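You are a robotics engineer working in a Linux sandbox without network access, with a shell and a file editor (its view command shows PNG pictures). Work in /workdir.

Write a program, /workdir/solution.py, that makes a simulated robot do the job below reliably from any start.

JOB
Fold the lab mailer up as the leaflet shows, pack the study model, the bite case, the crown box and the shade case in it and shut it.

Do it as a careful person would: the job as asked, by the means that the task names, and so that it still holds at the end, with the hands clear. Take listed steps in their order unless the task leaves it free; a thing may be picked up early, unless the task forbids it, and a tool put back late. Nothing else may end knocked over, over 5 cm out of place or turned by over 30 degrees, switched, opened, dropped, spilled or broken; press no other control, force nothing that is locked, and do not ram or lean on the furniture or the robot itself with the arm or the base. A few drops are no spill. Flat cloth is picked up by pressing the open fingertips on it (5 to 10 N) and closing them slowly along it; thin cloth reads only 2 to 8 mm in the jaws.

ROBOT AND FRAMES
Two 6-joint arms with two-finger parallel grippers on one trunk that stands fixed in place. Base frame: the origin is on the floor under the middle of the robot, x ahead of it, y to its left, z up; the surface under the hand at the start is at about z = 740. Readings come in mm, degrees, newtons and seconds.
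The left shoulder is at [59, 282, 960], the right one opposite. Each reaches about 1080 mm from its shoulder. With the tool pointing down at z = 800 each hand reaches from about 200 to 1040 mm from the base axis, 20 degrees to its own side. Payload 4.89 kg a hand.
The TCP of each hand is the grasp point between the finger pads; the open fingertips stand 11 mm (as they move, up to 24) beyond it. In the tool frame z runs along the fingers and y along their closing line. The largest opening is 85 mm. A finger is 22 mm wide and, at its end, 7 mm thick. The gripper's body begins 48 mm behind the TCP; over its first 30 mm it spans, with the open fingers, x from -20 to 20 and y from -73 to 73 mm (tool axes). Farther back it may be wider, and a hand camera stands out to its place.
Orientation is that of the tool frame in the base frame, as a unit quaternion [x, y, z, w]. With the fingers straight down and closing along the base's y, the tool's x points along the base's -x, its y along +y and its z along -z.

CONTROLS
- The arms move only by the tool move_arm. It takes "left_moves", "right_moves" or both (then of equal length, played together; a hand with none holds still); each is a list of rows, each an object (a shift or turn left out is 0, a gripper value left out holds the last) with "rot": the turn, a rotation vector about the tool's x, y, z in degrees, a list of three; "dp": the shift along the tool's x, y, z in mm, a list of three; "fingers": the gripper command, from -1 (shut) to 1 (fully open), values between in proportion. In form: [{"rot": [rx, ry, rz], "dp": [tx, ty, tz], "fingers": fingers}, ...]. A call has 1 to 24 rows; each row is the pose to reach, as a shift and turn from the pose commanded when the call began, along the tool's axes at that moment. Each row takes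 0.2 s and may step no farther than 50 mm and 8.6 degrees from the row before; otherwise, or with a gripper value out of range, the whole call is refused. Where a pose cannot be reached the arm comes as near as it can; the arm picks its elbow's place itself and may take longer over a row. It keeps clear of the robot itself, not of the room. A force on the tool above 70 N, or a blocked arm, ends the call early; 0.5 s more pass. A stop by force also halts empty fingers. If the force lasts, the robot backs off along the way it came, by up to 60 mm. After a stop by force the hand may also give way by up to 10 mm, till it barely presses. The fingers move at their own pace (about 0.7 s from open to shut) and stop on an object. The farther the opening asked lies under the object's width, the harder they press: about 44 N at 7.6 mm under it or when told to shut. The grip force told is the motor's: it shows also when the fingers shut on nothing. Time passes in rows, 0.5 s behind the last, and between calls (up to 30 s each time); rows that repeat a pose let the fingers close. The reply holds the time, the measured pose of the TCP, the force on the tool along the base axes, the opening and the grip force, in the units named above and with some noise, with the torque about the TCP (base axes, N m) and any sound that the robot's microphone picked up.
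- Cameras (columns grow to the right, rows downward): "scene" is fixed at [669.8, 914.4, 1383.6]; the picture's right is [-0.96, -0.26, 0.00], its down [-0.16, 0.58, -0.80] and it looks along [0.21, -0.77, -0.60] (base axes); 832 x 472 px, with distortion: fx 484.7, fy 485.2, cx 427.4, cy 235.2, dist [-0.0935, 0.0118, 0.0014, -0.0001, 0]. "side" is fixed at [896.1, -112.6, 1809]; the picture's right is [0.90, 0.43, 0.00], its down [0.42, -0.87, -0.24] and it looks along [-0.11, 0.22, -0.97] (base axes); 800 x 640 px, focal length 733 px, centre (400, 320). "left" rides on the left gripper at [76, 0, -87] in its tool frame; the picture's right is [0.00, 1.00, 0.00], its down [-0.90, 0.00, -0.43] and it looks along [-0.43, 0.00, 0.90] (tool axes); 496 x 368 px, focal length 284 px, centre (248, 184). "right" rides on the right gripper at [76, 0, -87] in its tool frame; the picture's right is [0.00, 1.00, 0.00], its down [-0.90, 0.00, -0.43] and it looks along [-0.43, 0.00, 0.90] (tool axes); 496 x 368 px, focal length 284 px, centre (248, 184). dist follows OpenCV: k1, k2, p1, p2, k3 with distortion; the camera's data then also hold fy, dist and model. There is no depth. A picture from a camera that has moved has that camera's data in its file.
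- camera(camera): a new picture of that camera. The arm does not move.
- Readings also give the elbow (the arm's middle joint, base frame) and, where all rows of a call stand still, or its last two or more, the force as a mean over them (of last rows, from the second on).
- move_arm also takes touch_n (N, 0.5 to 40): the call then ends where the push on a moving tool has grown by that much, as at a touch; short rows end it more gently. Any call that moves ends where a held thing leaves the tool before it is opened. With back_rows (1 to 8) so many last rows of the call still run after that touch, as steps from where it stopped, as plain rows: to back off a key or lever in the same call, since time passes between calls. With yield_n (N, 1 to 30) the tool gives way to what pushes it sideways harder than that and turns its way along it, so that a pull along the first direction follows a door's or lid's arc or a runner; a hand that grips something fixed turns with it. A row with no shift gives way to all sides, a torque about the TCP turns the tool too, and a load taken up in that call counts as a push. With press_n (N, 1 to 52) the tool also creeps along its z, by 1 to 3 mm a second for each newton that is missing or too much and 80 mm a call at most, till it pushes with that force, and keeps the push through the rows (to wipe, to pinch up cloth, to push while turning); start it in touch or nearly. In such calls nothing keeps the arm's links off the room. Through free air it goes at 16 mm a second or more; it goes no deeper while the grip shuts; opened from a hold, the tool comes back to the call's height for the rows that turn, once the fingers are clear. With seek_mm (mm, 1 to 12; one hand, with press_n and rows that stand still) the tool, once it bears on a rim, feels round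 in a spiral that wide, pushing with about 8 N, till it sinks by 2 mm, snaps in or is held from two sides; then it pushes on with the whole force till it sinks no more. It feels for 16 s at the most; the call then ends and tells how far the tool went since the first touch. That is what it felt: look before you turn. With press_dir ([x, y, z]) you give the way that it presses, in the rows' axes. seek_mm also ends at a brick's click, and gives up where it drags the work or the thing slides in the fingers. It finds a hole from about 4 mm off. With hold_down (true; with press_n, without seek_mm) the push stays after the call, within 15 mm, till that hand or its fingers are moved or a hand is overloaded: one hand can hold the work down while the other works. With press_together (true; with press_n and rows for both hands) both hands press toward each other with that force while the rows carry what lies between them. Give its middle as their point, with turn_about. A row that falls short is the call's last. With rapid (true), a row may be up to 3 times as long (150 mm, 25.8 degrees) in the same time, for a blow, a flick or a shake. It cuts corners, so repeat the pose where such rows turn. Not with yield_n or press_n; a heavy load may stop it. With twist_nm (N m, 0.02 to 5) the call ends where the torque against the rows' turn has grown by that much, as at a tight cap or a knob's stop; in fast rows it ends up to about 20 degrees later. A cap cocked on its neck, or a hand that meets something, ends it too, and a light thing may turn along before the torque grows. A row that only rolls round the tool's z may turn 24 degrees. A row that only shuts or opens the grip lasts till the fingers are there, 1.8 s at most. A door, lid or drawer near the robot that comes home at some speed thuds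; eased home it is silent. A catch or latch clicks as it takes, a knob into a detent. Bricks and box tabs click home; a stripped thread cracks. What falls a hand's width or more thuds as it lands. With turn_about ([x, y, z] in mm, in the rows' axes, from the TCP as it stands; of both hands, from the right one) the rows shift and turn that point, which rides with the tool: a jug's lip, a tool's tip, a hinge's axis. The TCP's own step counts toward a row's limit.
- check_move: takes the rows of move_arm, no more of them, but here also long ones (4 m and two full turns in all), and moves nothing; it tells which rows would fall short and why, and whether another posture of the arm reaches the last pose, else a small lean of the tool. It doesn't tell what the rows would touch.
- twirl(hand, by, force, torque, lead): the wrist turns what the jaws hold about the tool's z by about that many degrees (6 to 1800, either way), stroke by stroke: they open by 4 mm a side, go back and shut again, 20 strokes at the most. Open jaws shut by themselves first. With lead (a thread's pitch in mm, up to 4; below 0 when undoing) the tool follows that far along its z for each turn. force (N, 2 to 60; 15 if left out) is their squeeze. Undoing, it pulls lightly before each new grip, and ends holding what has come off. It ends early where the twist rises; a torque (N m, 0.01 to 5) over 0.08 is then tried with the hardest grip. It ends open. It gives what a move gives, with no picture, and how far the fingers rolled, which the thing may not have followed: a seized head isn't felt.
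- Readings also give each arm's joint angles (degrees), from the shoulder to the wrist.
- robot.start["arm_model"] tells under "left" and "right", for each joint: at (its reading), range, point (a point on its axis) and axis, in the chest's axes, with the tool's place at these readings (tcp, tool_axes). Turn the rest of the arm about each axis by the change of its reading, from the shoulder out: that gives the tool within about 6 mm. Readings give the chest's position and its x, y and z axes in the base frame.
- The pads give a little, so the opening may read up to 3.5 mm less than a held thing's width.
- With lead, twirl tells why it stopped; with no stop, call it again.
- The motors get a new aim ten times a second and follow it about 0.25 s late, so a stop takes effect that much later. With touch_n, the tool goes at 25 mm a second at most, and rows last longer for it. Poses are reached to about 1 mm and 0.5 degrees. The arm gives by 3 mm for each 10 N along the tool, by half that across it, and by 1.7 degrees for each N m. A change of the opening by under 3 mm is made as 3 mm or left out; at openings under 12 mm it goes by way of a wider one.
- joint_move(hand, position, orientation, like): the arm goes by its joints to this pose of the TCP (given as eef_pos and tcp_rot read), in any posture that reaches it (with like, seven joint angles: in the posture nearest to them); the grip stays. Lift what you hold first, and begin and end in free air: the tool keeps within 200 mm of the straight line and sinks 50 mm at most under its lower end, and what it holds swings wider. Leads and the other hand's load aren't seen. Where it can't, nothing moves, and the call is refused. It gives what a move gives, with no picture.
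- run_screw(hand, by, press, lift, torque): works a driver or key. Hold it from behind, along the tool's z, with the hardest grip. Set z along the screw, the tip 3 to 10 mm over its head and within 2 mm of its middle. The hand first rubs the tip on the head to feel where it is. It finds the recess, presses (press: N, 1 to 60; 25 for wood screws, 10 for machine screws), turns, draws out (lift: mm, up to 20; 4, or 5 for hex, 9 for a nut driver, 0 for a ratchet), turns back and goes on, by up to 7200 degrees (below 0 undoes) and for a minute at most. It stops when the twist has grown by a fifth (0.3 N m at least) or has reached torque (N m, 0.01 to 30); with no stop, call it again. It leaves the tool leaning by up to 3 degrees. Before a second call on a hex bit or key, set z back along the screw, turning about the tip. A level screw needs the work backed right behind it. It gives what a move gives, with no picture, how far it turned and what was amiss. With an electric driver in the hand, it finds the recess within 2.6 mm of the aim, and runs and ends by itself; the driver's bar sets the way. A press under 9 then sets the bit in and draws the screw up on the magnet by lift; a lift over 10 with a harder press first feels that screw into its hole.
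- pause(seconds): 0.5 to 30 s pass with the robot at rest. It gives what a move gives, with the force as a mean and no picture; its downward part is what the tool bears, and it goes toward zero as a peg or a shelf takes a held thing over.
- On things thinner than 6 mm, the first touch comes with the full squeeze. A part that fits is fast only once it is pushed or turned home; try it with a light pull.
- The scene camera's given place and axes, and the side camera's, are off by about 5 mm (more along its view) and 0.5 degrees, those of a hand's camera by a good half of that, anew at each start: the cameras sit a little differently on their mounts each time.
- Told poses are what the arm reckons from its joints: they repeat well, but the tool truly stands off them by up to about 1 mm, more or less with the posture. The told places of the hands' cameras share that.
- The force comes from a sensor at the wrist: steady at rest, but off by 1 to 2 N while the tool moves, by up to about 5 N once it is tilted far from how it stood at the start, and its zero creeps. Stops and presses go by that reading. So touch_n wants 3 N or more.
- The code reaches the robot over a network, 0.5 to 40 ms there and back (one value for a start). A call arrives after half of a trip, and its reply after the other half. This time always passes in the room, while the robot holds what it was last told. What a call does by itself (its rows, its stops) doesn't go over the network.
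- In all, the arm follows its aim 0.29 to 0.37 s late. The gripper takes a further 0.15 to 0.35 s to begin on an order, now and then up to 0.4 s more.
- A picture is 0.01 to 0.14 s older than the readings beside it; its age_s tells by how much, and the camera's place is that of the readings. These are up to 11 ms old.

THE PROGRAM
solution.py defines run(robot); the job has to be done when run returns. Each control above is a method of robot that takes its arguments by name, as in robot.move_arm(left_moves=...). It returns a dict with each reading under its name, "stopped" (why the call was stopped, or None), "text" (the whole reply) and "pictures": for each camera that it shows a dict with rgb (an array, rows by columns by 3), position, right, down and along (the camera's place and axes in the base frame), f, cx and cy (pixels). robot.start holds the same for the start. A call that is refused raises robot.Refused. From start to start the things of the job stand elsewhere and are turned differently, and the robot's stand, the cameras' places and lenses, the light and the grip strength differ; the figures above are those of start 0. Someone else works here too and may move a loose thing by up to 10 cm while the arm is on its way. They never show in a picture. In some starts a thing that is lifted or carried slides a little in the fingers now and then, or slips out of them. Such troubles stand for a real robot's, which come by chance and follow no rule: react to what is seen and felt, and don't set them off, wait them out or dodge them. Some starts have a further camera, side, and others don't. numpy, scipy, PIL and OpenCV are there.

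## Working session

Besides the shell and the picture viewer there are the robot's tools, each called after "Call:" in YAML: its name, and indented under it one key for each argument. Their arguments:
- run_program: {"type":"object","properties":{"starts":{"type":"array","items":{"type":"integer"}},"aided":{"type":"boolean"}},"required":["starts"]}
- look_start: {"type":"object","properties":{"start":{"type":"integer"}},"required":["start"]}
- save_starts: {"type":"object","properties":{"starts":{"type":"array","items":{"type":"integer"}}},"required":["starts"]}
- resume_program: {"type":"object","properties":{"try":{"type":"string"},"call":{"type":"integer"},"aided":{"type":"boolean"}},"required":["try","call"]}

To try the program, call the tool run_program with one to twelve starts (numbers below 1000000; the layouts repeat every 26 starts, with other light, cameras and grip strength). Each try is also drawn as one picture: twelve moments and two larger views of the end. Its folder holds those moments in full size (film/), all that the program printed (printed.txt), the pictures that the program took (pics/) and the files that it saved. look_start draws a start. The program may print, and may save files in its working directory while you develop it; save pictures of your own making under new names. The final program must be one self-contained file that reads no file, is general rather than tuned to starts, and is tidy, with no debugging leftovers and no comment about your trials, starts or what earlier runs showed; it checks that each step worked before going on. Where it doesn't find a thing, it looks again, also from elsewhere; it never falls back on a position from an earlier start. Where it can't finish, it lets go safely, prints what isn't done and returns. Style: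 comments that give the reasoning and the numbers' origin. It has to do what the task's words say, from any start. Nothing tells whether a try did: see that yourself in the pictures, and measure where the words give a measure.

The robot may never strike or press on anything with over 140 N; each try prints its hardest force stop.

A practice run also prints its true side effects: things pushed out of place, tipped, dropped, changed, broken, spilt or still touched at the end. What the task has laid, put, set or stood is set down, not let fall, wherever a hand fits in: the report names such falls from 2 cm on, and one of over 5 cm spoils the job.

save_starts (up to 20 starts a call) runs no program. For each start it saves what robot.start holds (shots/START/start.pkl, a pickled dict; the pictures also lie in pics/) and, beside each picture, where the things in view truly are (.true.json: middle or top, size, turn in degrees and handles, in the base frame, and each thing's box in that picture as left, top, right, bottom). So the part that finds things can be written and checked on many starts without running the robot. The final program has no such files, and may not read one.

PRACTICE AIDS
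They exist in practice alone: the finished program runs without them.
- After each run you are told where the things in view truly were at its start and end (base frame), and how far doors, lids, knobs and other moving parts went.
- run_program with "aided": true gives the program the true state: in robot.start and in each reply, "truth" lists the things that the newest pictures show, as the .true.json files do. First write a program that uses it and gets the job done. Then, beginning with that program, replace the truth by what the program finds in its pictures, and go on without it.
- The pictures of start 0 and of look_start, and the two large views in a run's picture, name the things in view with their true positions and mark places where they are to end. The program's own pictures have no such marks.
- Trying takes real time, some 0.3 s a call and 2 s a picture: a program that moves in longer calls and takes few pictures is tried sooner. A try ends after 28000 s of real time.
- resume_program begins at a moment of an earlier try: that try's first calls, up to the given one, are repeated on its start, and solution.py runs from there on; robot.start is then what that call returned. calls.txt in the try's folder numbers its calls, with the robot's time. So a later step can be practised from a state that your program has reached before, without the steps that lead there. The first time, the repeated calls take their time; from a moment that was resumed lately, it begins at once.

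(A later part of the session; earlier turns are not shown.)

Call:
run_program:
  starts: [193,194,195,196,197,198,199,200,201,202,203,204]

```text
start 193: the program ran to its end; ended at 890 s after 458 calls; force stops 0; side effects: none; picture: runs/078_start193/film.png
truly, at the start (base frame, mm): lab mailer middle [849.0, 233.0, 741.0], turned 31.0 degrees; study model middle [735.0, -138.0, 759.0], turned -29.0 degrees; lab mailer inside top [846.0, 237.0, 743.0], turned 31.0 degrees; bite case middle [810.0, -181.0, 758.0], turned -29.0 degrees; crown box middle [772.0, -68.0, 756.0], turned -29.0 degrees; shade case middle [847.0, -115.0, 755.0], turned -29.0 degrees; lab mailer left lid wing middle [666.0, 326.0, 741.0], turned to 0.0 degrees (shut 90.0, open 0.0); lab mailer lid middle [760.0, 381.0, 741.0], turned to -0.0 degrees (shut 90.0, open 0.0); lab mailer left back ear middle [702.0, 245.0, 741.0], turned to 0.0 degrees (shut 90.0, open 0.0); lab mailer back wall middle [804.0, 308.0, 741.0], turned to -0.0 degrees (shut 90.0, open 0.0); lab mailer tuck flap middle [719.0, 452.0, 741.0], turned to -0.0 degrees (shut 90.0, open 0.0); lab mailer left outer wall middle [738.0, 167.0, 741.0], turned to -0.0 degrees (shut 90.0, open 0.0); lab mailer left wall top middle [709.0, 150.0, 741.0], turned to 0.0 degrees (shut 90.0, open 0.0); lab mailer right lid wing middle [854.0, 438.0, 741.0], turned to 0.0 degrees (shut 90.0, open 0.0); lab mailer left inner wall middle [680.0, 133.0, 741.0], turned to 0.0 degrees (shut 90.0, open 0.0); lab mailer right back ear middle [908.0, 368.0, 741.0], turned to 0.0 degrees (shut 90.0, open 0.0)
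truly, at the end (base frame, mm): lab mailer middle [664.0, 174.0, 741.0], turned -89.0 degrees; study model middle [685.0, 210.0, 756.0], turned -90.0 degrees; lab mailer inside top [668.0, 174.0, 743.0], turned -89.0 degrees; bite case middle [691.0, 137.0, 755.0], turned -88.0 degrees; crown box middle [643.0, 136.0, 753.0], turned -88.0 degrees; shade case middle [635.0, 205.0, 752.0], turned -88.0 degrees; lab mailer left wall top middle [661.0, 269.0, 803.0], turned to 89.6 degrees (shut 90.0, open 0.0); lab mailer right wall top middle [666.0, 79.0, 803.0], turned to 89.5 degrees (shut 90.0, open 0.0); lab mailer right front ear middle [634.0, 78.0, 771.0], turned to 89.5 degrees (shut 90.0, open 0.0); lab mailer left front ear middle [629.0, 268.0, 771.0], turned to 89.5 degrees (shut 90.0, open 0.0); lab mailer left outer wall middle [661.0, 272.0, 772.0], turned to 89.5 degrees (shut 90.0, open 0.0); lab mailer right outer wall middle [666.0, 75.0, 772.0], turned to 89.5 degrees (shut 90.0, open 0.0); lab mailer left inner wall middle [661.0, 265.0, 773.0], turned to 89.7 degrees (shut 90.0, open 0.0); lab mailer left lid wing middle [662.0, 257.0, 778.0], turned to 99.3 degrees (shut 90.0, open 0.0); lab mailer right inner wall middle [666.0, 83.0, 773.0], turned to 89.8 degrees (shut 90.0, open 0.0); lab mailer right lid wing middle [666.0, 92.0, 778.0], turned to 103.3 degrees (shut 90.0, open 0.0)
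truly, parts that move: lab mailer left lid wing turns from 90 (shut) to 0 (open) degrees: 0 at the start, 0 to 172 on the way, 99.3 at the end; lab mailer lid turns from 90 (shut) to 0 (open) degrees: -0 at the start, -6.4 to 91.3 on the way, 91.2 at the end; lab mailer left back ear turns from 90 (shut) to 0 (open) degrees: 0 at the start, -14.3 to 162.2 on the way, 89.5 at the end; lab mailer back wall turns from 90 (shut) to 0 (open) degrees: -0 at the start, -0.2 to 141.8 on the way, 91.1 at the end; lab mailer tuck flap turns from 90 (shut) to 0 (open) degrees: -0 at the start, -0.9 to 115.4 on the way, 88.3 at the end; lab mailer left outer wall turns from 90 (shut) to 0 (open) degrees: -0 at the start, -0.3 to 91 on the way, 89.5 at the end; lab mailer left wall top turns from 90 (shut) to 0 (open) degrees: 0 at the start, 0 to 93.7 on the way, 89.6 at the end; lab mailer right lid wing turns from 90 (shut) to 0 (open) degrees: 0 at the start, 0 to 172 on the way, 103.3 at the end
Looking again: the study model may have been moved.
Looking again: the arm stopped in row 8 (right hand): the held thing left the tool; the commanded pose is now the measured one.
The mailer is folded, packed and shut.

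start 194: the program ran to its end; ended at 751 s after 381 calls; force stops 0; side effects: none; picture: runs/078_start194/film.png
truly, at the start (base frame, mm): lab mailer middle [811.0, 243.0, 741.0], turned 32.0 degrees; study model middle [801.0, -205.0, 759.0], turned 27.0 degrees; lab mailer inside top [809.0, 246.0, 743.0], turned 32.0 degrees; bite case middle [879.0, -167.0, 758.0], turned 27.0 degrees; crown box middle [764.0, -135.0, 756.0], turned 27.0 degrees; shade case middle [844.0, -99.0, 755.0], turned 27.0 degrees; lab mailer left inner wall middle [645.0, 138.0, 741.0], turned to 0.0 degrees (shut 90.0, open 0.0); lab mailer left wall top middle [673.0, 156.0, 741.0], turned to 0.0 degrees (shut 90.0, open 0.0); lab mailer left back ear middle [664.0, 252.0, 741.0], turned to 0.0 degrees (shut 90.0, open 0.0); lab mailer left outer wall middle [702.0, 174.0, 741.0], turned to -0.0 degrees (shut 90.0, open 0.0); yellow job tray middle [824.0, -156.0, 745.0], turned 27.0 degrees; lab mailer left lid wing middle [627.0, 331.0, 741.0], turned to 0.0 degrees (shut 90.0, open 0.0); lab mailer left front ear middle [755.0, 107.0, 741.0], turned to -0.0 degrees (shut 90.0, open 0.0); lab mailer back wall middle [765.0, 317.0, 741.0], turned to -0.0 degrees (shut 90.0, open 0.0); lab mailer lid middle [720.0, 389.0, 741.0], turned to -0.0 degrees (shut 90.0, open 0.0); lab mailer tuck flap middle [676.0, 458.0, 741.0], turned to -0.0 degrees (shut 90.0, open 0.0)
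truly, at the end (base frame, mm): lab mailer middle [664.0, 173.0, 741.0], turned -90.0 degrees; study model middle [686.0, 211.0, 756.0], turned 90.0 degrees; lab mailer inside top [668.0, 173.0, 743.0], turned -90.0 degrees; bite case middle [690.0, 136.0, 755.0], turned 90.0 degrees; crown box middle [640.0, 137.0, 753.0], turned -1.0 degrees; shade case middle [637.0, 206.0, 752.0], turned 90.0 degrees; lab mailer right wall top middle [664.0, 78.0, 803.0], turned to 86.5 degrees (shut 90.0, open 0.0); lab mailer left wall top middle [664.0, 269.0, 803.0], turned to 82.0 degrees (shut 90.0, open 0.0); lab mailer right front ear middle [633.0, 78.0, 771.0], turned to 89.5 degrees (shut 90.0, open 0.0); lab mailer left front ear middle [632.0, 268.0, 771.0], turned to 89.5 degrees (shut 90.0, open 0.0); lab mailer right outer wall middle [664.0, 75.0, 772.0], turned to 89.6 degrees (shut 90.0, open 0.0); lab mailer left outer wall middle [664.0, 272.0, 772.0], turned to 89.6 degrees (shut 90.0, open 0.0); lab mailer right inner wall middle [664.0, 82.0, 773.0], turned to 92.8 degrees (shut 90.0, open 0.0); lab mailer left inner wall middle [664.0, 265.0, 773.0], turned to 97.3 degrees (shut 90.0, open 0.0); lab mailer right lid wing middle [665.0, 92.0, 778.0], turned to 103.3 degrees (shut 90.0, open 0.0); lab mailer left lid wing middle [665.0, 256.0, 778.0], turned to 100.6 degrees (shut 90.0, open 0.0)
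truly, parts that move: lab mailer left inner wall turns from 90 (shut) to 0 (open) degrees: 0 at the start, 0 to 109.8 on the way, 97.3 at the end; lab mailer left wall top turns from 90 (shut) to 0 (open) degrees: 0 at the start, 0 to 90.5 on the way, 82 at the end; lab mailer left back ear turns from 90 (shut) to 0 (open) degrees: 0 at the start, -13.8 to 161.5 on the way, 89.5 at the end; lab mailer left outer wall turns from 90 (shut) to 0 (open) degrees: -0 at the start, -0.4 to 91.4 on the way, 89.6 at the end; lab mailer left lid wing turns from 90 (shut) to 0 (open) degrees: 0 at the start, 0 to 172 on the way, 100.6 at the end; lab mailer left front ear turns from 90 (shut) to 0 (open) degrees: -0 at the start, -7.4 to 160.2 on the way, 89.5 at the end; lab mailer back wall turns from 90 (shut) to 0 (open) degrees: -0 at the start, -0.3 to 141.5 on the way, 91.1 at the end; lab mailer lid turns from 90 (shut) to 0 (open) degrees: -0 at the start, -5.9 to 91.3 on the way, 91.3 at the end
The mailer is folded, packed and shut.

start 195: the program ran to its end; ended at 734 s after 369 calls; force stops 0; side effects: none; picture: runs/078_start195/film.png
truly, at the start (base frame, mm): lab mailer middle [779.0, 148.0, 741.0], turned -132.0 degrees; study model middle [909.0, -206.0, 759.0], turned 130.0 degrees; lab mailer inside top [782.0, 146.0, 743.0], turned -132.0 degrees; bite case middle [854.0, -140.0, 758.0], turned 130.0 degrees; crown box middle [850.0, -259.0, 756.0], turned 130.0 degrees; shade case middle [796.0, -189.0, 755.0], turned 130.0 degrees; lab mailer front wall middle [714.0, 206.0, 741.0], turned to 0.0 degrees (shut 90.0, open 0.0); lab mailer right front ear middle [635.0, 116.0, 741.0], turned to -0.0 degrees (shut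 90.0, open 0.0); lab mailer right outer wall middle [693.0, 52.0, 741.0], turned to -0.0 degrees (shut 90.0, open 0.0); lab mailer right wall top middle [670.0, 27.0, 741.0], turned to -0.0 degrees (shut 90.0, open 0.0); lab mailer left front ear middle [795.0, 295.0, 741.0], turned to -0.0 degrees (shut 90.0, open 0.0); lab mailer right inner wall middle [648.0, 2.0, 741.0], turned to 0.0 degrees (shut 90.0, open 0.0); lab mailer back wall middle [844.0, 90.0, 741.0], turned to -0.0 degrees (shut 90.0, open 0.0); lab mailer right back ear middle [763.0, 2.0, 741.0], turned to 0.0 degrees (shut 90.0, open 0.0); lab mailer left outer wall middle [865.0, 244.0, 741.0], turned to -0.0 degrees (shut 90.0, open 0.0); lab mailer left wall top middle [888.0, 270.0, 741.0], turned to 0.0 degrees (shut 90.0, open 0.0)
truly, at the end (base frame, mm): lab mailer middle [714.0, 176.0, 741.0], turned -89.0 degrees; study model middle [734.0, 214.0, 756.0], turned 91.0 degrees; lab mailer inside top [718.0, 176.0, 743.0], turned -89.0 degrees; bite case middle [739.0, 140.0, 755.0], turned 92.0 degrees; crown box middle [695.0, 141.0, 753.0], turned 92.0 degrees; shade case middle [687.0, 209.0, 752.0], turned 93.0 degrees; lab mailer left wall top middle [713.0, 271.0, 803.0], turned to 86.4 degrees (shut 90.0, open 0.0); lab mailer right wall top middle [716.0, 81.0, 803.0], turned to 87.1 degrees (shut 90.0, open 0.0); lab mailer left front ear middle [681.0, 270.0, 771.0], turned to 89.5 degrees (shut 90.0, open 0.0); lab mailer right front ear middle [684.0, 80.0, 771.0], turned to 89.5 degrees (shut 90.0, open 0.0); lab mailer left outer wall middle [713.0, 274.0, 772.0], turned to 89.6 degrees (shut 90.0, open 0.0); lab mailer right outer wall middle [716.0, 77.0, 772.0],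 turned to 89.5 degrees (shut 90.0, open 0.0); lab mailer left inner wall middle [713.0, 267.0, 773.0], turned to 92.9 degrees (shut 90.0, open 0.0); lab mailer left lid wing middle [714.0, 258.0, 778.0], turned to 102.3 degrees (shut 90.0, open 0.0); lab mailer right inner wall middle [716.0, 85.0, 773.0], turned to 92.2 degrees (shut 90.0, open 0.0); lab mailer right lid wing middle [716.0, 94.0, 778.0], turned to 103.3 degrees (shut 90.0, open 0.0)
truly, parts that move: lab mailer front wall turns from 90 (shut) to 0 (open) degrees: 0 at the start, -1.1 to 138.9 on the way, 89.2 at the end; lab mailer right front ear turns from 90 (shut) to 0 (open) degrees: -0 at the start, -8.3 to 160.4 on the way, 89.5 at the end; lab mailer right outer wall turns from 90 (shut) to 0 (open) degrees: -0 at the start, -0 to 90.5 on the way, 89.5 at the end; lab mailer right wall top turns from 90 (shut) to 0 (open) degrees: -0 at the start, -0 to 99.2 on the way, 87.1 at the end; lab mailer left front ear turns from 90 (shut) to 0 (open) degrees: -0 at the start, -8.3 to 158.1 on the way, 89.5 at the end; lab mailer right inner wall turns from 90 (shut) to 0 (open) degrees: 0 at the start, 0 to 107.6 on the way, 92.2 at the end; lab mailer back wall turns from 90 (shut) to 0 (open) degrees: -0 at the start, -0.3 to 141.9 on the way, 91.2 at the end; lab mailer right back ear turns from 90 (shut) to 0 (open) degrees: 0 at the start, -1 to 163 on the way, 89.5 at the end
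The mailer is folded, packed and shut.

start 196: the program ran to its end; ended at 789 s after 403 calls; force stops 0; side effects: none; picture: runs/078_start196/film.png
truly, at the start (base frame, mm): lab mailer middle [780.0, 317.0, 741.0], turned -119.0 degrees; study model middle [846.0, -51.0, 759.0], turned -176.0 degrees; lab mailer inside top [783.0, 315.0, 743.0], turned -119.0 degrees; bite case middle [760.0, -55.0, 758.0], turned -176.0 degrees; crown box middle [853.0, -129.0, 756.0], turned -176.0 degrees; shade case middle [765.0, -131.0, 755.0], turned -176.0 degrees; yellow job tray middle [806.0, -86.0, 745.0], turned -176.0 degrees; lab mailer right front ear middle [647.0, 253.0, 741.0], turned to -0.0 degrees (shut 90.0, open 0.0); lab mailer front wall middle [704.0, 358.0, 741.0], turned to 0.0 degrees (shut 90.0, open 0.0); lab mailer right wall top middle [701.0, 174.0, 741.0], turned to 0.0 degrees (shut 90.0, open 0.0); lab mailer right outer wall middle [717.0, 204.0, 741.0], turned to -0.0 degrees (shut 90.0, open 0.0); lab mailer right inner wall middle [685.0, 145.0, 741.0], turned to 0.0 degrees (shut 90.0, open 0.0); locker six door middle [1056.0, -479.0, 1107.0], turned to 0.0 degrees (shut 0.0, open 88.0); lab mailer right back ear middle [797.0, 170.0, 741.0], turned to 0.0 degrees (shut 90.0, open 0.0); lab mailer left front ear middle [762.0, 463.0, 741.0], turned to -0.0 degrees (shut 90.0, open 0.0); lab mailer back wall middle [856.0, 275.0, 741.0], turned to -0.0 degrees (shut 90.0, open 0.0)
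truly, at the end (base frame, mm): lab mailer middle [666.0, 173.0, 741.0], turned -90.0 degrees; study model middle [684.0, 210.0, 756.0], turned 93.0 degrees; lab mailer inside top [670.0, 174.0, 743.0], turned -90.0 degrees; bite case middle [690.0, 137.0, 755.0], turned 91.0 degrees; crown box middle [644.0, 137.0, 753.0], turned -179.0 degrees; shade case middle [637.0, 205.0, 752.0], turned 92.0 degrees; lab mailer right wall top middle [666.0, 78.0, 803.0], turned to 86.9 degrees (shut 90.0, open 0.0); lab mailer left wall top middle [665.0, 269.0, 803.0], turned to 87.7 degrees (shut 90.0, open 0.0); lab mailer right front ear middle [635.0, 78.0, 771.0], turned to 89.5 degrees (shut 90.0, open 0.0); lab mailer left front ear middle [633.0, 268.0, 771.0], turned to 89.5 degrees (shut 90.0, open 0.0); lab mailer left outer wall middle [665.0, 272.0, 772.0], turned to 89.5 degrees (shut 90.0, open 0.0); lab mailer right outer wall middle [666.0, 75.0, 772.0], turned to 89.6 degrees (shut 90.0, open 0.0); lab mailer right inner wall middle [666.0, 82.0, 773.0], turned to 92.4 degrees (shut 90.0, open 0.0); lab mailer left inner wall middle [665.0, 265.0, 773.0], turned to 91.6 degrees (shut 90.0, open 0.0); lab mailer left lid wing middle [666.0, 257.0, 778.0], turned to 98.7 degrees (shut 90.0, open 0.0); lab mailer right lid wing middle [667.0, 92.0, 778.0], turned to 103.3 degrees (shut 90.0, open 0.0)
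truly, parts that move: lab mailer right front ear turns from 90 (shut) to 0 (open) degrees: -0 at the start, -12.1 to 160.5 on the way, 89.5 at the end; lab mailer front wall turns from 90 (shut) to 0 (open) degrees: 0 at the start, -1.1 to 140.7 on the way, 89.2 at the end; lab mailer right wall top turns from 90 (shut) to 0 (open) degrees: 0 at the start, 0 to 99.1 on the way, 86.9 at the end; lab mailer right outer wall turns from 90 (shut) to 0 (open) degrees: -0 at the start, -0 to 90.5 on the way, 89.6 at the end; lab mailer right inner wall turns from 90 (shut) to 0 (open) degrees: 0 at the start, 0 to 109 on the way, 92.4 at the end; locker six door turns from 0 (shut) to 88 (open) degrees: 0 at the start, 0 to 0 on the way, 0 at the end; lab mailer right back ear turns from 90 (shut) to 0 (open) degrees: 0 at the start, -0.8 to 162.5 on the way, 89.5 at the end; lab mailer left front ear turns from 90 (shut) to 0 (open) degrees: -0 at the start, -12.1 to 161.5 on the way, 89.5 at the end
The mailer is folded, packed and shut.

start 197: the program ran to its end; ended at 802 s after 398 calls; force stops 0; side effects: none; picture: runs/078_start197/film.png
truly, at the start (base frame, mm): lab mailer middle [860.0, 131.0, 741.0], turned 45.0 degrees; study model middle [946.0, -236.0, 759.0], turned 122.0 degrees; lab mailer inside top [858.0, 134.0, 743.0], turned 45.0 degrees; bite case middle [902.0, -162.0, 758.0], turned 122.0 degrees; crown box middle [880.0, -279.0, 756.0], turned 122.0 degrees; shade case middle [837.0, -202.0, 755.0], turned 122.0 degrees; lab mailer left lid wing middle [660.0, 176.0, 741.0], turned to 0.0 degrees (shut 90.0, open 0.0); lab mailer left back ear middle [715.0, 107.0, 741.0], turned to 0.0 degrees (shut 90.0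, open 0.0); lab mailer lid middle [738.0, 253.0, 741.0], turned to -0.0 degrees (shut 90.0, open 0.0); lab mailer tuck flap middle [680.0, 311.0, 741.0], turned to -0.0 degrees (shut 90.0, open 0.0); lab mailer back wall middle [799.0, 193.0, 741.0], turned to -0.0 degrees (shut 90.0, open 0.0); lab mailer left wall top middle [745.0, 16.0, 741.0], turned to 0.0 degrees (shut 90.0, open 0.0); lab mailer left inner wall middle [722.0, -8.0, 741.0], turned to 0.0 degrees (shut 90.0, open 0.0); lab mailer left outer wall middle [769.0, 40.0, 741.0], turned to -0.0 degrees (shut 90.0, open 0.0); lab mailer right lid wing middle [815.0, 331.0, 741.0], turned to 0.0 degrees (shut 90.0, open 0.0); lab mailer left front ear middle [836.0, -14.0, 741.0], turned to -0.0 degrees (shut 90.0, open 0.0)
truly, at the end (base frame, mm): lab mailer middle [716.0, 176.0, 741.0], turned -90.0 degrees; study model middle [734.0, 210.0, 756.0], turned 92.0 degrees; lab mailer inside top [720.0, 176.0, 743.0], turned -90.0 degrees; bite case middle [741.0, 138.0, 755.0], turned 91.0 degrees; crown box middle [696.0, 137.0, 753.0], turned 90.0 degrees; shade case middle [689.0, 206.0, 752.0], turned 91.0 degrees; lab mailer left wall top middle [715.0, 271.0, 803.0], turned to 87.7 degrees (shut 90.0, open 0.0); lab mailer right wall top middle [717.0, 81.0, 802.0], turned to 92.7 degrees (shut 90.0, open 0.0); lab mailer left front ear middle [683.0, 271.0, 771.0], turned to 89.5 degrees (shut 90.0, open 0.0); lab mailer right front ear middle [685.0, 81.0, 771.0], turned to 89.5 degrees (shut 90.0, open 0.0); lab mailer left outer wall middle [715.0, 274.0, 772.0], turned to 89.5 degrees (shut 90.0, open 0.0); lab mailer right outer wall middle [717.0, 77.0, 772.0], turned to 89.6 degrees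 (shut 90.0, open 0.0); lab mailer left lid wing middle [715.0, 259.0, 779.0], turned to 98.7 degrees (shut 90.0, open 0.0); lab mailer left inner wall middle [715.0, 267.0, 773.0], turned to 91.6 degrees (shut 90.0, open 0.0); lab mailer right lid wing middle [717.0, 94.0, 779.0], turned to 103.3 degrees (shut 90.0, open 0.0); lab mailer right inner wall middle [717.0, 84.0, 772.0], turned to 86.6 degrees (shut 90.0, open 0.0)
truly, parts that move: lab mailer left lid wing turns from 90 (shut) to 0 (open) degrees: 0 at the start, 0 to 172 on the way, 98.7 at the end; lab mailer left back ear turns from 90 (shut) to 0 (open) degrees: 0 at the start, -13.4 to 164.8 on the way, 89.5 at the end; lab mailer lid turns from 90 (shut) to 0 (open) degrees: -0 at the start, -6.4 to 90.2 on the way, 90.2 at the end; lab mailer tuck flap turns from 90 (shut) to 0 (open) degrees: -0 at the start, -0 to 115.5 on the way, 89.5 at the end; lab mailer back wall turns from 90 (shut) to 0 (open) degrees: -0 at the start, -0.2 to 141.3 on the way, 91.2 at the end; lab mailer left wall top turns from 90 (shut) to 0 (open) degrees: 0 at the start, 0 to 89.7 on the way, 87.7 at the end; lab mailer left inner wall turns from 90 (shut) to 0 (open) degrees: 0 at the start, 0 to 110.7 on the way, 91.6 at the end; lab mailer left outer wall turns from 90 (shut) to 0 (open) degrees: -0 at the start, -0.2 to 91.3 on the way, 89.5 at the end
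Looking again: the crown box may have been moved.
The mailer is folded, packed and shut.

start 198: the program ran to its end; ended at 743 s after 368 calls; force stops 0; side effects: none; picture: runs/078_start198/film.png
truly, at the start (base frame, mm): lab mailer middle [738.0, 270.0, 741.0], turned -144.0 degrees; study model middle [760.0, -88.0, 759.0], turned -172.0 degrees; lab mailer inside top [740.0, 267.0, 743.0], turned -144.0 degrees; bite case middle [675.0, -100.0, 758.0], turned -172.0 degrees; crown box middle [773.0, -166.0, 756.0], turned -172.0 degrees; shade case middle [685.0, -175.0, 755.0], turned -172.0 degrees; lab mailer right front ear middle [591.0, 268.0, 741.0], turned to -0.0 degrees (shut 90.0, open 0.0); lab mailer right inner wall middle [580.0, 154.0, 741.0], turned to 0.0 degrees (shut 90.0, open 0.0); lab mailer right wall top middle [607.0, 173.0, 741.0], turned to 0.0 degrees (shut 90.0, open 0.0); lab mailer right outer wall middle [634.0, 193.0, 741.0], turned to -0.0 degrees (shut 90.0, open 0.0); lab mailer right back ear middle [692.0, 130.0, 741.0], turned to 0.0 degrees (shut 90.0, open 0.0); yellow job tray middle [723.0, -127.0, 745.0], turned -172.0 degrees; lab mailer front wall middle [687.0, 340.0, 741.0], turned to 0.0 degrees (shut 90.0, open 0.0); lab mailer back wall middle [790.0, 200.0, 741.0], turned to -0.0 degrees (shut 90.0, open 0.0); lab mailer right lid wing middle [753.0, 66.0, 741.0], turned to 0.0 degrees (shut 90.0, open 0.0); locker six door middle [1056.0, -529.0, 1107.0], turned to 0.0 degrees (shut 0.0, open 88.0)
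truly, at the end (base frame, mm): lab mailer middle [663.0, 173.0, 741.0], turned -89.0 degrees; study model middle [683.0, 208.0, 756.0], turned 92.0 degrees; lab mailer inside top [667.0, 173.0, 743.0], turned -89.0 degrees; bite case middle [688.0, 135.0, 755.0], turned 90.0 degrees; crown box middle [642.0, 134.0, 753.0], turned -180.0 degrees; shade case middle [636.0, 203.0, 752.0], turned 91.0 degrees; lab mailer left wall top middle [662.0, 268.0, 803.0], turned to 88.3 degrees (shut 90.0, open 0.0); lab mailer right wall top middle [664.0, 78.0, 803.0], turned to 82.0 degrees (shut 90.0, open 0.0); lab mailer left front ear middle [630.0, 268.0, 771.0], turned to 89.5 degrees (shut 90.0, open 0.0); lab mailer right front ear middle [632.0, 77.0, 771.0], turned to 89.5 degrees (shut 90.0, open 0.0); lab mailer left outer wall middle [662.0, 271.0, 772.0], turned to 89.5 degrees (shut 90.0, open 0.0); lab mailer right outer wall middle [664.0, 74.0, 772.0], turned to 89.6 degrees (shut 90.0, open 0.0); lab mailer left inner wall middle [662.0, 264.0, 773.0], turned to 91.0 degrees (shut 90.0, open 0.0); lab mailer right inner wall middle [664.0, 81.0, 773.0], turned to 97.3 degrees (shut 90.0, open 0.0); lab mailer left lid wing middle [663.0, 255.0, 778.0], turned to 102.4 degrees (shut 90.0, open 0.0); lab mailer right lid wing middle [665.0, 91.0, 778.0], turned to 103.3 degrees (shut 90.0, open 0.0)
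truly, parts that move: lab mailer right front ear turns from 90 (shut) to 0 (open) degrees: -0 at the start, -12.1 to 159.6 on the way, 89.5 at the end; lab mailer right inner wall turns from 90 (shut) to 0 (open) degrees: 0 at the start, 0 to 107.7 on the way, 97.3 at the end; lab mailer right wall top turns from 90 (shut) to 0 (open) degrees: 0 at the start, 0 to 98.8 on the way, 82 at the end; lab mailer right outer wall turns from 90 (shut) to 0 (open) degrees: -0 at the start, -0 to 90.5 on the way, 89.6 at the end; lab mailer right back ear turns from 90 (shut) to 0 (open) degrees: 0 at the start, -0.9 to 162.7 on the way, 89.5 at the end; lab mailer front wall turns from 90 (shut) to 0 (open) degrees: 0 at the start, -1.1 to 140.7 on the way, 89.2 at the end; lab mailer back wall turns from 90 (shut) to 0 (open) degrees: -0 at the start, -0.2 to 141.5 on the way, 91.1 at the end; lab mailer right lid wing turns from 90 (shut) to 0 (open) degrees: 0 at the start, 0 to 172 on the way, 103.3 at the end
The mailer is folded, packed and shut.

start 199: the program ran to its end; ended at 743 s after 384 calls; force stops 0; side effects: none; picture: runs/078_start199/film.png
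truly, at the start (base frame, mm): lab mailer middle [754.0, 88.0, 741.0], turned -76.0 degrees; study model middle [766.0, -345.0, 759.0], turned -2.0 degrees; lab mailer inside top [758.0, 89.0, 743.0], turned -76.0 degrees; bite case middle [852.0, -349.0, 758.0], turned -2.0 degrees; crown box middle [767.0, -266.0, 756.0], turned -2.0 degrees; shade case middle [854.0, -273.0, 755.0], turned -2.0 degrees; lab mailer left front ear middle [642.0, 183.0, 741.0], turned to -0.0 degrees (shut 90.0, open 0.0); lab mailer left outer wall middle [722.0, 213.0, 741.0], turned to -0.0 degrees (shut 90.0, open 0.0); lab mailer left wall top middle [714.0, 246.0, 741.0], turned to 0.0 degrees (shut 90.0, open 0.0); yellow job tray middle [809.0, -313.0, 745.0], turned -2.0 degrees; lab mailer front wall middle [670.0, 67.0, 741.0], turned to 0.0 degrees (shut 90.0, open 0.0); lab mailer left inner wall middle [706.0, 278.0, 741.0], turned to 0.0 degrees (shut 90.0, open 0.0); lab mailer left back ear middle [808.0, 226.0, 741.0], turned to 0.0 degrees (shut 90.0, open 0.0); lab mailer right front ear middle [701.0, -49.0, 741.0], turned to -0.0 degrees (shut 90.0, open 0.0); lab mailer right inner wall middle [803.0, -101.0, 741.0], turned to 0.0 degrees (shut 90.0, open 0.0); lab mailer back wall middle [839.0, 110.0, 741.0], turned to -0.0 degrees (shut 90.0, open 0.0)
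truly, at the end (base frame, mm): lab mailer middle [667.0, 173.0, 741.0], turned -90.0 degrees; study model middle [690.0, 209.0, 756.0], turned -90.0 degrees; lab mailer inside top [671.0, 173.0, 743.0], turned -90.0 degrees; bite case middle [692.0, 137.0, 755.0], turned -89.0 degrees; crown box middle [646.0, 137.0, 753.0], turned 0.0 degrees; shade case middle [641.0, 206.0, 752.0], turned -90.0 degrees; lab mailer left wall top middle [667.0, 268.0, 803.0], turned to 85.0 degrees (shut 90.0, open 0.0); lab mailer right wall top middle [667.0, 78.0, 803.0], turned to 88.4 degrees (shut 90.0, open 0.0); lab mailer left front ear middle [635.0, 268.0, 771.0], turned to 89.5 degrees (shut 90.0, open 0.0); lab mailer right front ear middle [635.0, 78.0, 771.0], turned to 89.5 degrees (shut 90.0, open 0.0); lab mailer left outer wall middle [667.0, 272.0, 772.0], turned to 89.6 degrees (shut 90.0, open 0.0); lab mailer right outer wall middle [667.0, 75.0, 772.0], turned to 89.5 degrees (shut 90.0, open 0.0); lab mailer left inner wall middle [667.0, 264.0, 773.0], turned to 94.3 degrees (shut 90.0, open 0.0); lab mailer right inner wall middle [667.0, 82.0, 773.0], turned to 90.9 degrees (shut 90.0, open 0.0); lab mailer left lid wing middle [668.0, 256.0, 778.0], turned to 100.3 degrees (shut 90.0, open 0.0); lab mailer right lid wing middle [668.0, 91.0, 778.0], turned to 103.3 degrees (shut 90.0, open 0.0)
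truly, parts that move: lab mailer left front ear turns from 90 (shut) to 0 (open) degrees: -0 at the start, -10.3 to 160.2 on the way, 89.5 at the end; lab mailer left outer wall turns from 90 (shut) to 0 (open) degrees: -0 at the start, -0 to 90.9 on the way, 89.6 at the end; lab mailer left wall top turns from 90 (shut) to 0 (open) degrees: 0 at the start, 0 to 94.8 on the way, 85 at the end; lab mailer front wall turns from 90 (shut) to 0 (open) degrees: 0 at the start, -1.2 to 139.8 on the way, 89.3 at the end; lab mailer left inner wall turns from 90 (shut) to 0 (open) degrees: 0 at the start, 0 to 109.1 on the way, 94.3 at the end; lab mailer left back ear turns from 90 (shut) to 0 (open) degrees: 0 at the start, -14.7 to 162.8 on the way, 89.5 at the end; lab mailer right front ear turns from 90 (shut) to 0 (open) degrees: -0 at the start, -10.3 to 160.9 on the way, 89.5 at the end; lab mailer right inner wall turns from 90 (shut) to 0 (open) degrees: 0 at the start, 0 to 107.3 on the way, 90.9 at the end
The mailer is folded, packed and shut.

start 200: the program ran to its end; ended at 825 s after 416 calls; force stops 0; side effects: none; picture: runs/078_start200/film.png
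truly, at the start (base frame, mm): lab mailer middle [761.0, 223.0, 741.0], turned -64.0 degrees; study model middle [729.0, -111.0, 759.0], turned -14.0 degrees; lab mailer inside top [764.0, 225.0, 743.0], turned -64.0 degrees; bite case middle [812.0, -133.0, 758.0], turned -14.0 degrees; crown box middle [746.0, -34.0, 756.0], turned -14.0 degrees; shade case middle [830.0, -59.0, 755.0], turned -14.0 degrees; lab mailer left wall top middle [689.0, 370.0, 741.0], turned to 0.0 degrees (shut 90.0, open 0.0); lab mailer left inner wall middle [675.0, 399.0, 741.0], turned to 0.0 degrees (shut 90.0, open 0.0); lab mailer left outer wall middle [704.0, 339.0, 741.0], turned to -0.0 degrees (shut 90.0, open 0.0); lab mailer left front ear middle [631.0, 293.0, 741.0], turned to -0.0 degrees (shut 90.0, open 0.0); lab mailer left back ear middle [785.0, 369.0, 741.0], turned to 0.0 degrees (shut 90.0, open 0.0); lab mailer front wall middle [683.0, 185.0, 741.0], turned to 0.0 degrees (shut 90.0, open 0.0); lab mailer back wall middle [839.0, 262.0, 741.0], turned to -0.0 degrees (shut 90.0, open 0.0); lab mailer left lid wing middle [868.0, 398.0, 741.0], turned to 0.0 degrees (shut 90.0, open 0.0); yellow job tray middle [777.0, -89.0, 745.0], turned -14.0 degrees; lab mailer lid middle [916.0, 299.0, 741.0], turned to -0.0 degrees (shut 90.0, open 0.0)
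truly, at the end (base frame, mm): lab mailer middle [666.0, 173.0, 741.0], turned -90.0 degrees; study model middle [684.0, 209.0, 756.0], turned -90.0 degrees; lab mailer inside top [670.0, 173.0, 743.0], turned -90.0 degrees; bite case middle [690.0, 136.0, 755.0], turned -89.0 degrees; crown box middle [644.0, 135.0, 753.0], turned 1.0 degrees; shade case middle [637.0, 205.0, 752.0], turned -89.0 degrees; lab mailer left wall top middle [665.0, 268.0, 803.0], turned to 85.7 degrees (shut 90.0, open 0.0); lab mailer right wall top middle [666.0, 78.0, 802.0], turned to 92.8 degrees (shut 90.0, open 0.0); lab mailer right front ear middle [634.0, 77.0, 771.0], turned to 89.5 degrees (shut 90.0, open 0.0); lab mailer left front ear middle [633.0, 268.0, 771.0], turned to 89.5 degrees (shut 90.0, open 0.0); lab mailer right outer wall middle [666.0, 74.0, 772.0], turned to 89.6 degrees (shut 90.0, open 0.0); lab mailer left outer wall middle [665.0, 271.0, 772.0], turned to 89.6 degrees (shut 90.0, open 0.0); lab mailer left lid wing middle [665.0, 256.0, 779.0], turned to 99.9 degrees (shut 90.0, open 0.0); lab mailer right lid wing middle [666.0, 91.0, 780.0], turned to 103.3 degrees (shut 90.0, open 0.0); lab mailer left inner wall middle [665.0, 264.0, 773.0], turned to 93.6 degrees (shut 90.0, open 0.0); lab mailer right inner wall middle [666.0, 81.0, 772.0], turned to 86.5 degrees (shut 90.0, open 0.0)
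truly, parts that move: lab mailer left wall top turns from 90 (shut) to 0 (open) degrees: 0 at the start, 0 to 91.2 on the way, 85.7 at the end; lab mailer left inner wall turns from 90 (shut) to 0 (open) degrees: 0 at the start, 0 to 109.8 on the way, 93.6 at the end; lab mailer left outer wall turns from 90 (shut) to 0 (open) degrees: -0 at the start, -0 to 91.3 on the way, 89.6 at the end; lab mailer left front ear turns from 90 (shut) to 0 (open) degrees: -0 at the start, -10.3 to 162 on the way, 89.5 at the end; lab mailer left back ear turns from 90 (shut) to 0 (open) degrees: 0 at the start, -12.2 to 160.6 on the way, 89.5 at the end; lab mailer front wall turns from 90 (shut) to 0 (open) degrees: 0 at the start, -1.2 to 139.8 on the way, 89.1 at the end; lab mailer back wall turns from 90 (shut) to 0 (open) degrees: -0 at the start, -0.2 to 140.8 on the way, 91.2 at the end; lab mailer left lid wing turns from 90 (shut) to 0 (open) degrees: 0 at the start, 0 to 172 on the way, 99.9 at the end
Looking again: the study model may have been moved.
The mailer is folded, packed and shut.

start 201: the program ran to its end; ended at 776 s after 382 calls; force stops 0; side effects: none; picture: runs/078_start201/film.png
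truly, at the start (base frame, mm): lab mailer middle [810.0, 95.0, 741.0], turned 17.0 degrees; study model middle [788.0, -230.0, 759.0], turned 145.0 degrees; lab mailer inside top [809.0, 99.0, 743.0], turned 17.0 degrees; bite case middle [718.0, -180.0, 758.0], turned 145.0 degrees; crown box middle [744.0, -296.0, 756.0], turned 145.0 degrees; shade case middle [674.0, -242.0, 755.0], turned 145.0 degrees; lab mailer left back ear middle [670.0, 141.0, 741.0], turned to 0.0 degrees (shut 90.0, open 0.0); lab mailer left lid wing middle [654.0, 228.0, 741.0], turned to 0.0 degrees (shut 90.0, open 0.0); lab mailer left inner wall middle [623.0, 37.0, 741.0], turned to 0.0 degrees (shut 90.0, open 0.0); lab mailer left wall top middle [655.0, 47.0, 741.0], turned to 0.0 degrees (shut 90.0, open 0.0); lab mailer left outer wall middle [687.0, 57.0, 741.0], turned to -0.0 degrees (shut 90.0, open 0.0); lab mailer lid middle [758.0, 260.0, 741.0], turned to -0.0 degrees (shut 90.0, open 0.0); lab mailer back wall middle [784.0, 179.0, 741.0], turned to -0.0 degrees (shut 90.0, open 0.0); lab mailer left front ear middle [721.0, -22.0, 741.0], turned to -0.0 degrees (shut 90.0, open 0.0); lab mailer tuck flap middle [734.0, 338.0, 741.0], turned to -0.0 degrees (shut 90.0, open 0.0); yellow job tray middle [734.0, -233.0, 745.0], turned 145.0 degrees
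truly, at the end (base frame, mm): lab mailer middle [666.0, 176.0, 741.0], turned -90.0 degrees; study model middle [687.0, 213.0, 756.0], turned 91.0 degrees; lab mailer inside top [670.0, 176.0, 743.0], turned -90.0 degrees; bite case middle [689.0, 140.0, 755.0], turned 91.0 degrees; crown box middle [641.0, 138.0, 753.0], turned 91.0 degrees; shade case middle [637.0, 209.0, 752.0], turned 91.0 degrees; lab mailer left wall top middle [665.0, 272.0, 803.0], turned to 88.2 degrees (shut 90.0, open 0.0); lab mailer right wall top middle [666.0, 81.0, 802.0], turned to 91.2 degrees (shut 90.0, open 0.0); lab mailer right front ear middle [635.0, 81.0, 771.0], turned to 89.5 degrees (shut 90.0, open 0.0); lab mailer left front ear middle [633.0, 271.0, 771.0], turned to 89.5 degrees (shut 90.0, open 0.0); lab mailer left outer wall middle [665.0, 275.0, 772.0], turned to 89.5 degrees (shut 90.0, open 0.0); lab mailer right outer wall middle [666.0, 78.0, 772.0], turned to 89.6 degrees (shut 90.0, open 0.0); lab mailer left lid wing middle [665.0, 259.0, 780.0], turned to 102.4 degrees (shut 90.0, open 0.0); lab mailer left inner wall middle [665.0, 268.0, 773.0], turned to 91.1 degrees (shut 90.0, open 0.0); lab mailer right lid wing middle [666.0, 95.0, 780.0], turned to 103.3 degrees (shut 90.0, open 0.0); lab mailer right inner wall middle [666.0, 85.0, 772.0], turned to 88.1 degrees (shut 90.0, open 0.0)
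truly, parts that move: lab mailer left back ear turns from 90 (shut) to 0 (open) degrees: 0 at the start, -13.2 to 161.4 on the way, 89.5 at the end; lab mailer left lid wing turns from 90 (shut) to 0 (open) degrees: 0 at the start, 0 to 172 on the way, 102.4 at the end; lab mailer left inner wall turns from 90 (shut) to 0 (open) degrees: 0 at the start, 0 to 109.4 on the way, 91.1 at the end; lab mailer left wall top turns from 90 (shut) to 0 (open) degrees: 0 at the start, 0 to 93.8 on the way, 88.2 at the end; lab mailer left outer wall turns from 90 (shut) to 0 (open) degrees: -0 at the start, -0.2 to 91 on the way, 89.5 at the end; lab mailer lid turns from 90 (shut) to 0 (open) degrees: -0 at the start, -4.9 to 89.9 on the way, 89.9 at the end; lab mailer back wall turns from 90 (shut) to 0 (open) degrees: -0 at the start, -0.3 to 141.2 on the way, 91.1 at the end; lab mailer left front ear turns from 90 (shut) to 0 (open) degrees: -0 at the start, -12.1 to 161 on the way, 89.5 at the end
The mailer is folded, packed and shut.

start 202: the program ran to its end; ended at 719 s after 368 calls; force stops 0; side effects: none; picture: runs/078_start202/film.png
truly, at the start (base frame, mm): lab mailer middle [733.0, 200.0, 741.0], turned -85.0 degrees; study model middle [750.0, -116.0, 759.0], turned -178.0 degrees; lab mailer inside top [737.0, 201.0, 743.0], turned -85.0 degrees; bite case middle [664.0, -118.0, 758.0], turned -178.0 degrees; crown box middle [754.0, -195.0, 756.0], turned -178.0 degrees; shade case middle [666.0, -194.0, 755.0], turned -178.0 degrees; lab mailer front wall middle [646.0, 193.0, 741.0], turned to 0.0 degrees (shut 90.0, open 0.0); lab mailer left front ear middle [637.0, 312.0, 741.0], turned to -0.0 degrees (shut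 90.0, open 0.0); yellow job tray middle [709.0, -151.0, 745.0], turned -178.0 degrees; lab mailer left outer wall middle [721.0, 329.0, 741.0], turned to -0.0 degrees (shut 90.0, open 0.0); lab mailer left wall top middle [718.0, 363.0, 741.0], turned to 0.0 degrees (shut 90.0, open 0.0); lab mailer right front ear middle [658.0, 73.0, 741.0], turned to -0.0 degrees (shut 90.0, open 0.0); lab mailer back wall middle [819.0, 208.0, 741.0], turned to -0.0 degrees (shut 90.0, open 0.0); lab mailer left inner wall middle [715.0, 396.0, 741.0], turned to 0.0 degrees (shut 90.0, open 0.0); lab mailer left back ear middle [807.0, 327.0, 741.0], turned to 0.0 degrees (shut 90.0, open 0.0); lab mailer right outer wall middle [744.0, 72.0, 741.0], turned to -0.0 degrees (shut 90.0, open 0.0)
truly, at the end (base frame, mm): lab mailer middle [663.0, 177.0, 741.0], turned -90.0 degrees; study model middle [680.0, 213.0, 756.0], turned 94.0 degrees; lab mailer inside top [667.0, 177.0, 743.0], turned -90.0 degrees; bite case middle [687.0, 141.0, 755.0], turned 90.0 degrees; crown box middle [642.0, 141.0, 753.0], turned -180.0 degrees; shade case middle [634.0, 209.0, 752.0], turned 91.0 degrees; lab mailer right wall top middle [664.0, 82.0, 802.0], turned to 90.8 degrees (shut 90.0, open 0.0); lab mailer left wall top middle [662.0, 272.0, 803.0], turned to 89.3 degrees (shut 90.0, open 0.0); lab mailer right front ear middle [632.0, 82.0, 771.0], turned to 89.5 degrees (shut 90.0, open 0.0); lab mailer left front ear middle [630.0, 272.0, 771.0], turned to 89.5 degrees (shut 90.0, open 0.0); lab mailer right outer wall middle [664.0, 79.0, 772.0], turned to 89.5 degrees (shut 90.0, open 0.0); lab mailer left outer wall middle [662.0, 276.0, 772.0], turned to 89.5 degrees (shut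 90.0, open 0.0); lab mailer right inner wall middle [664.0, 86.0, 772.0], turned to 88.5 degrees (shut 90.0, open 0.0); lab mailer left inner wall middle [662.0, 269.0, 773.0], turned to 90.0 degrees (shut 90.0, open 0.0); lab mailer left lid wing middle [663.0, 261.0, 778.0], turned to 99.2 degrees (shut 90.0, open 0.0); lab mailer right lid wing middle [664.0, 95.0, 778.0], turned to 103.3 degrees (shut 90.0, open 0.0)
truly, parts that move: lab mailer front wall turns from 90 (shut) to 0 (open) degrees: 0 at the start, -1.1 to 139.7 on the way, 89.2 at the end; lab mailer left front ear turns from 90 (shut) to 0 (open) degrees: -0 at the start, -10 to 158.7 on the way, 89.5 at the end; lab mailer left outer wall turns from 90 (shut) to 0 (open) degrees: -0 at the start, -0 to 91.2 on the way, 89.5 at the end; lab mailer left wall top turns from 90 (shut) to 0 (open) degrees: 0 at the start, 0 to 93.2 on the way, 89.3 at the end; lab mailer right front ear turns from 90 (shut) to 0 (open) degrees: -0 at the start, -10 to 159.4 on the way, 89.5 at the end; lab mailer back wall turns from 90 (shut) to 0 (open) degrees: -0 at the start, -0.2 to 141.9 on the way, 91.2 at the end; lab mailer left inner wall turns from 90 (shut) to 0 (open) degrees: 0 at the start, 0 to 109.6 on the way, 90 at the end; lab mailer left back ear turns from 90 (shut) to 0 (open) degrees: 0 at the start, -14.6 to 165 on the way, 89.5 at the end
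The mailer is folded, packed and shut.

start 203: the program ran to its end; ended at 807 s after 385 calls; force stops 0; side effects: none; picture: runs/078_start203/film.png
truly, at the start (base frame, mm): lab mailer middle [861.0, 190.0, 741.0], turned 54.0 degrees; study model middle [921.0, -204.0, 759.0], turned -157.0 degrees; lab mailer inside top [858.0, 192.0, 743.0], turned 54.0 degrees; bite case middle [841.0, -237.0, 758.0], turned -157.0 degrees; crown box middle [953.0, -276.0, 756.0], turned -157.0 degrees; shade case middle [871.0, -307.0, 755.0], turned -157.0 degrees; lab mailer left lid wing middle [657.0, 204.0, 741.0], turned to 0.0 degrees (shut 90.0, open 0.0); lab mailer left back ear middle [721.0, 144.0, 741.0], turned to 0.0 degrees (shut 90.0, open 0.0); lab mailer left inner wall middle [745.0, 32.0, 741.0], turned to 0.0 degrees (shut 90.0, open 0.0); lab mailer tuck flap middle [656.0, 340.0, 741.0], turned to -0.0 degrees (shut 90.0, open 0.0); lab mailer left wall top middle [764.0, 59.0, 741.0], turned to 0.0 degrees (shut 90.0, open 0.0); lab mailer lid middle [722.0, 292.0, 741.0], turned to -0.0 degrees (shut 90.0, open 0.0); lab mailer left outer wall middle [784.0, 86.0, 741.0], turned to -0.0 degrees (shut 90.0, open 0.0); lab mailer back wall middle [791.0, 242.0, 741.0], turned to -0.0 degrees (shut 90.0, open 0.0)
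truly, at the end (base frame, mm): lab mailer middle [712.0, 175.0, 741.0], turned -90.0 degrees; study model middle [736.0, 212.0, 756.0], turned -91.0 degrees; lab mailer inside top [716.0, 176.0, 743.0], turned -90.0 degrees; bite case middle [737.0, 139.0, 755.0], turned -89.0 degrees; crown box middle [692.0, 139.0, 753.0], turned -180.0 degrees; shade case middle [683.0, 206.0, 752.0], turned -90.0 degrees; lab mailer right wall top middle [712.0, 80.0, 803.0], turned to 88.0 degrees (shut 90.0, open 0.0); lab mailer left wall top middle [712.0, 271.0, 803.0], turned to 87.2 degrees (shut 90.0, open 0.0); lab mailer right front ear middle [680.0, 80.0, 771.0], turned to 89.5 degrees (shut 90.0, open 0.0); lab mailer left front ear middle [680.0, 271.0, 771.0], turned to 89.5 degrees (shut 90.0, open 0.0); lab mailer right outer wall middle [712.0, 77.0, 772.0], turned to 89.5 degrees (shut 90.0, open 0.0); lab mailer left outer wall middle [712.0, 274.0, 772.0], turned to 89.6 degrees (shut 90.0, open 0.0); lab mailer left lid wing middle [712.0, 259.0, 779.0], turned to 99.1 degrees (shut 90.0, open 0.0); lab mailer right inner wall middle [712.0, 84.0, 773.0], turned to 91.3 degrees (shut 90.0, open 0.0); lab mailer left inner wall middle [712.0, 267.0, 773.0], turned to 92.1 degrees (shut 90.0, open 0.0); lab mailer right lid wing middle [713.0, 94.0, 779.0], turned to 103.3 degrees (shut 90.0, open 0.0)
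truly, parts that move: lab mailer left lid wing turns from 90 (shut) to 0 (open) degrees: 0 at the start, 0 to 172 on the way, 99.1 at the end; lab mailer left back ear turns from 90 (shut) to 0 (open) degrees: 0 at the start, -14.2 to 163.2 on the way, 89.5 at the end; lab mailer left inner wall turns from 90 (shut) to 0 (open) degrees: 0 at the start, 0 to 109.4 on the way, 92.1 at the end; lab mailer tuck flap turns from 90 (shut) to 0 (open) degrees: -0 at the start, -0 to 115.4 on the way, 89.1 at the end; lab mailer left wall top turns from 90 (shut) to 0 (open) degrees: 0 at the start, 0 to 91.7 on the way, 87.2 at the end; lab mailer lid turns from 90 (shut) to 0 (open) degrees: -0 at the start, -5.6 to 90.5 on the way, 90.5 at the end; lab mailer left outer wall turns from 90 (shut) to 0 (open) degrees: -0 at the start, -0.2 to 91.2 on the way, 89.6 at the end; lab mailer back wall turns from 90 (shut) to 0 (open) degrees: -0 at the start, -0.3 to 141.7 on the way, 91.1 at the end
The mailer is folded, packed and shut.

start 204: the program ran to its end; ended at 777 s after 399 calls; force stops 0; side effects: none; picture: runs/078_start204/film.png
truly, at the start (base frame, mm): lab mailer middle [771.0, 107.0, 741.0], turned -69.0 degrees; study model middle [681.0, -218.0, 759.0], turned -86.0 degrees; lab mailer inside top [775.0, 108.0, 743.0], turned -69.0 degrees; bite case middle [685.0, -304.0, 758.0], turned -86.0 degrees; crown box middle [759.0, -211.0, 756.0], turned -86.0 degrees; shade case middle [761.0, -299.0, 755.0], turned -86.0 degrees; lab mailer left front ear middle [649.0, 188.0, 741.0], turned to -0.0 degrees (shut 90.0, open 0.0); lab mailer front wall middle [690.0, 76.0, 741.0], turned to 0.0 degrees (shut 90.0, open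 0.0); lab mailer left outer wall middle [725.0, 227.0, 741.0], turned to -0.0 degrees (shut 90.0, open 0.0); lab mailer left wall top middle [713.0, 259.0, 741.0], turned to 0.0 degrees (shut 90.0, open 0.0); lab mailer left inner wall middle [701.0, 290.0, 741.0], turned to 0.0 degrees (shut 90.0, open 0.0); yellow job tray middle [716.0, -258.0, 745.0], turned -86.0 degrees; lab mailer left back ear middle [809.0, 249.0, 741.0], turned to 0.0 degrees (shut 90.0, open 0.0); lab mailer right front ear middle [734.0, -36.0, 741.0], turned to -0.0 degrees (shut 90.0, open 0.0); lab mailer back wall middle [853.0, 138.0, 741.0], turned to -0.0 degrees (shut 90.0, open 0.0); lab mailer right outer wall middle [817.0, -14.0, 741.0], turned to -0.0 degrees (shut 90.0, open 0.0)
truly, at the end (base frame, mm): lab mailer middle [667.0, 175.0, 741.0], turned -90.0 degrees; study model middle [688.0, 212.0, 756.0], turned -92.0 degrees; bite case middle [693.0, 137.0, 755.0], turned -90.0 degrees; crown box middle [647.0, 137.0, 753.0], turned -90.0 degrees; shade case middle [641.0, 206.0, 752.0], turned -89.0 degrees; lab mailer left wall top middle [667.0, 270.0, 803.0], turned to 83.6 degrees (shut 90.0, open 0.0); lab mailer right wall top middle [668.0, 80.0, 803.0], turned to 85.9 degrees (shut 90.0, open 0.0); lab mailer right front ear middle [636.0, 80.0, 771.0], turned to 89.5 degrees (shut 90.0, open 0.0); lab mailer left outer wall middle [667.0, 274.0, 772.0], turned to 89.6 degrees (shut 90.0, open 0.0); lab mailer right outer wall middle [668.0, 76.0, 772.0], turned to 89.6 degrees (shut 90.0, open 0.0); lab mailer left inner wall middle [667.0, 266.0, 773.0], turned to 95.7 degrees (shut 90.0, open 0.0); lab mailer right inner wall middle [668.0, 84.0, 773.0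], turned to 93.4 degrees (shut 90.0, open 0.0); lab mailer left lid wing middle [668.0, 257.0, 778.0], turned to 102.4 degrees (shut 90.0, open 0.0); lab mailer right lid wing middle [668.0, 93.0, 778.0], turned to 103.3 degrees (shut 90.0, open 0.0); lab mailer left back ear middle [698.0, 270.0, 770.0], turned to 89.5 degrees (shut 90.0, open 0.0); lab mailer right back ear middle [699.0, 80.0, 770.0], turned to 89.5 degrees (shut 90.0, open 0.0)
truly, parts that move: lab mailer left front ear turns from 90 (shut) to 0 (open) degrees: -0 at the start, -11.9 to 159.8 on the way, 89.5 at the end; lab mailer front wall turns from 90 (shut) to 0 (open) degrees: 0 at the start, -1.3 to 140.6 on the way, 89.2 at the end; lab mailer left outer wall turns from 90 (shut) to 0 (open) degrees: -0 at the start, -0 to 91 on the way, 89.6 at the end; lab mailer left wall top turns from 90 (shut) to 0 (open) degrees: 0 at the start, 0 to 92.4 on the way, 83.6 at the end; lab mailer left inner wall turns from 90 (shut) to 0 (open) degrees: 0 at the start, 0 to 103.8 on the way, 95.7 at the end; lab mailer left back ear turns from 90 (shut) to 0 (open) degrees: 0 at the start, -12.7 to 163.2 on the way, 89.5 at the end; lab mailer right front ear turns from 90 (shut) to 0 (open) degrees: -0 at the start, -11.9 to 159.5 on the way, 89.5 at the end; lab mailer back wall turns from 90 (shut) to 0 (open) degrees: -0 at the start, -0.3 to 141 on the way, 91.2 at the end
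Looking again: the crown box may have been moved.
The mailer is folded, packed and shut.
```

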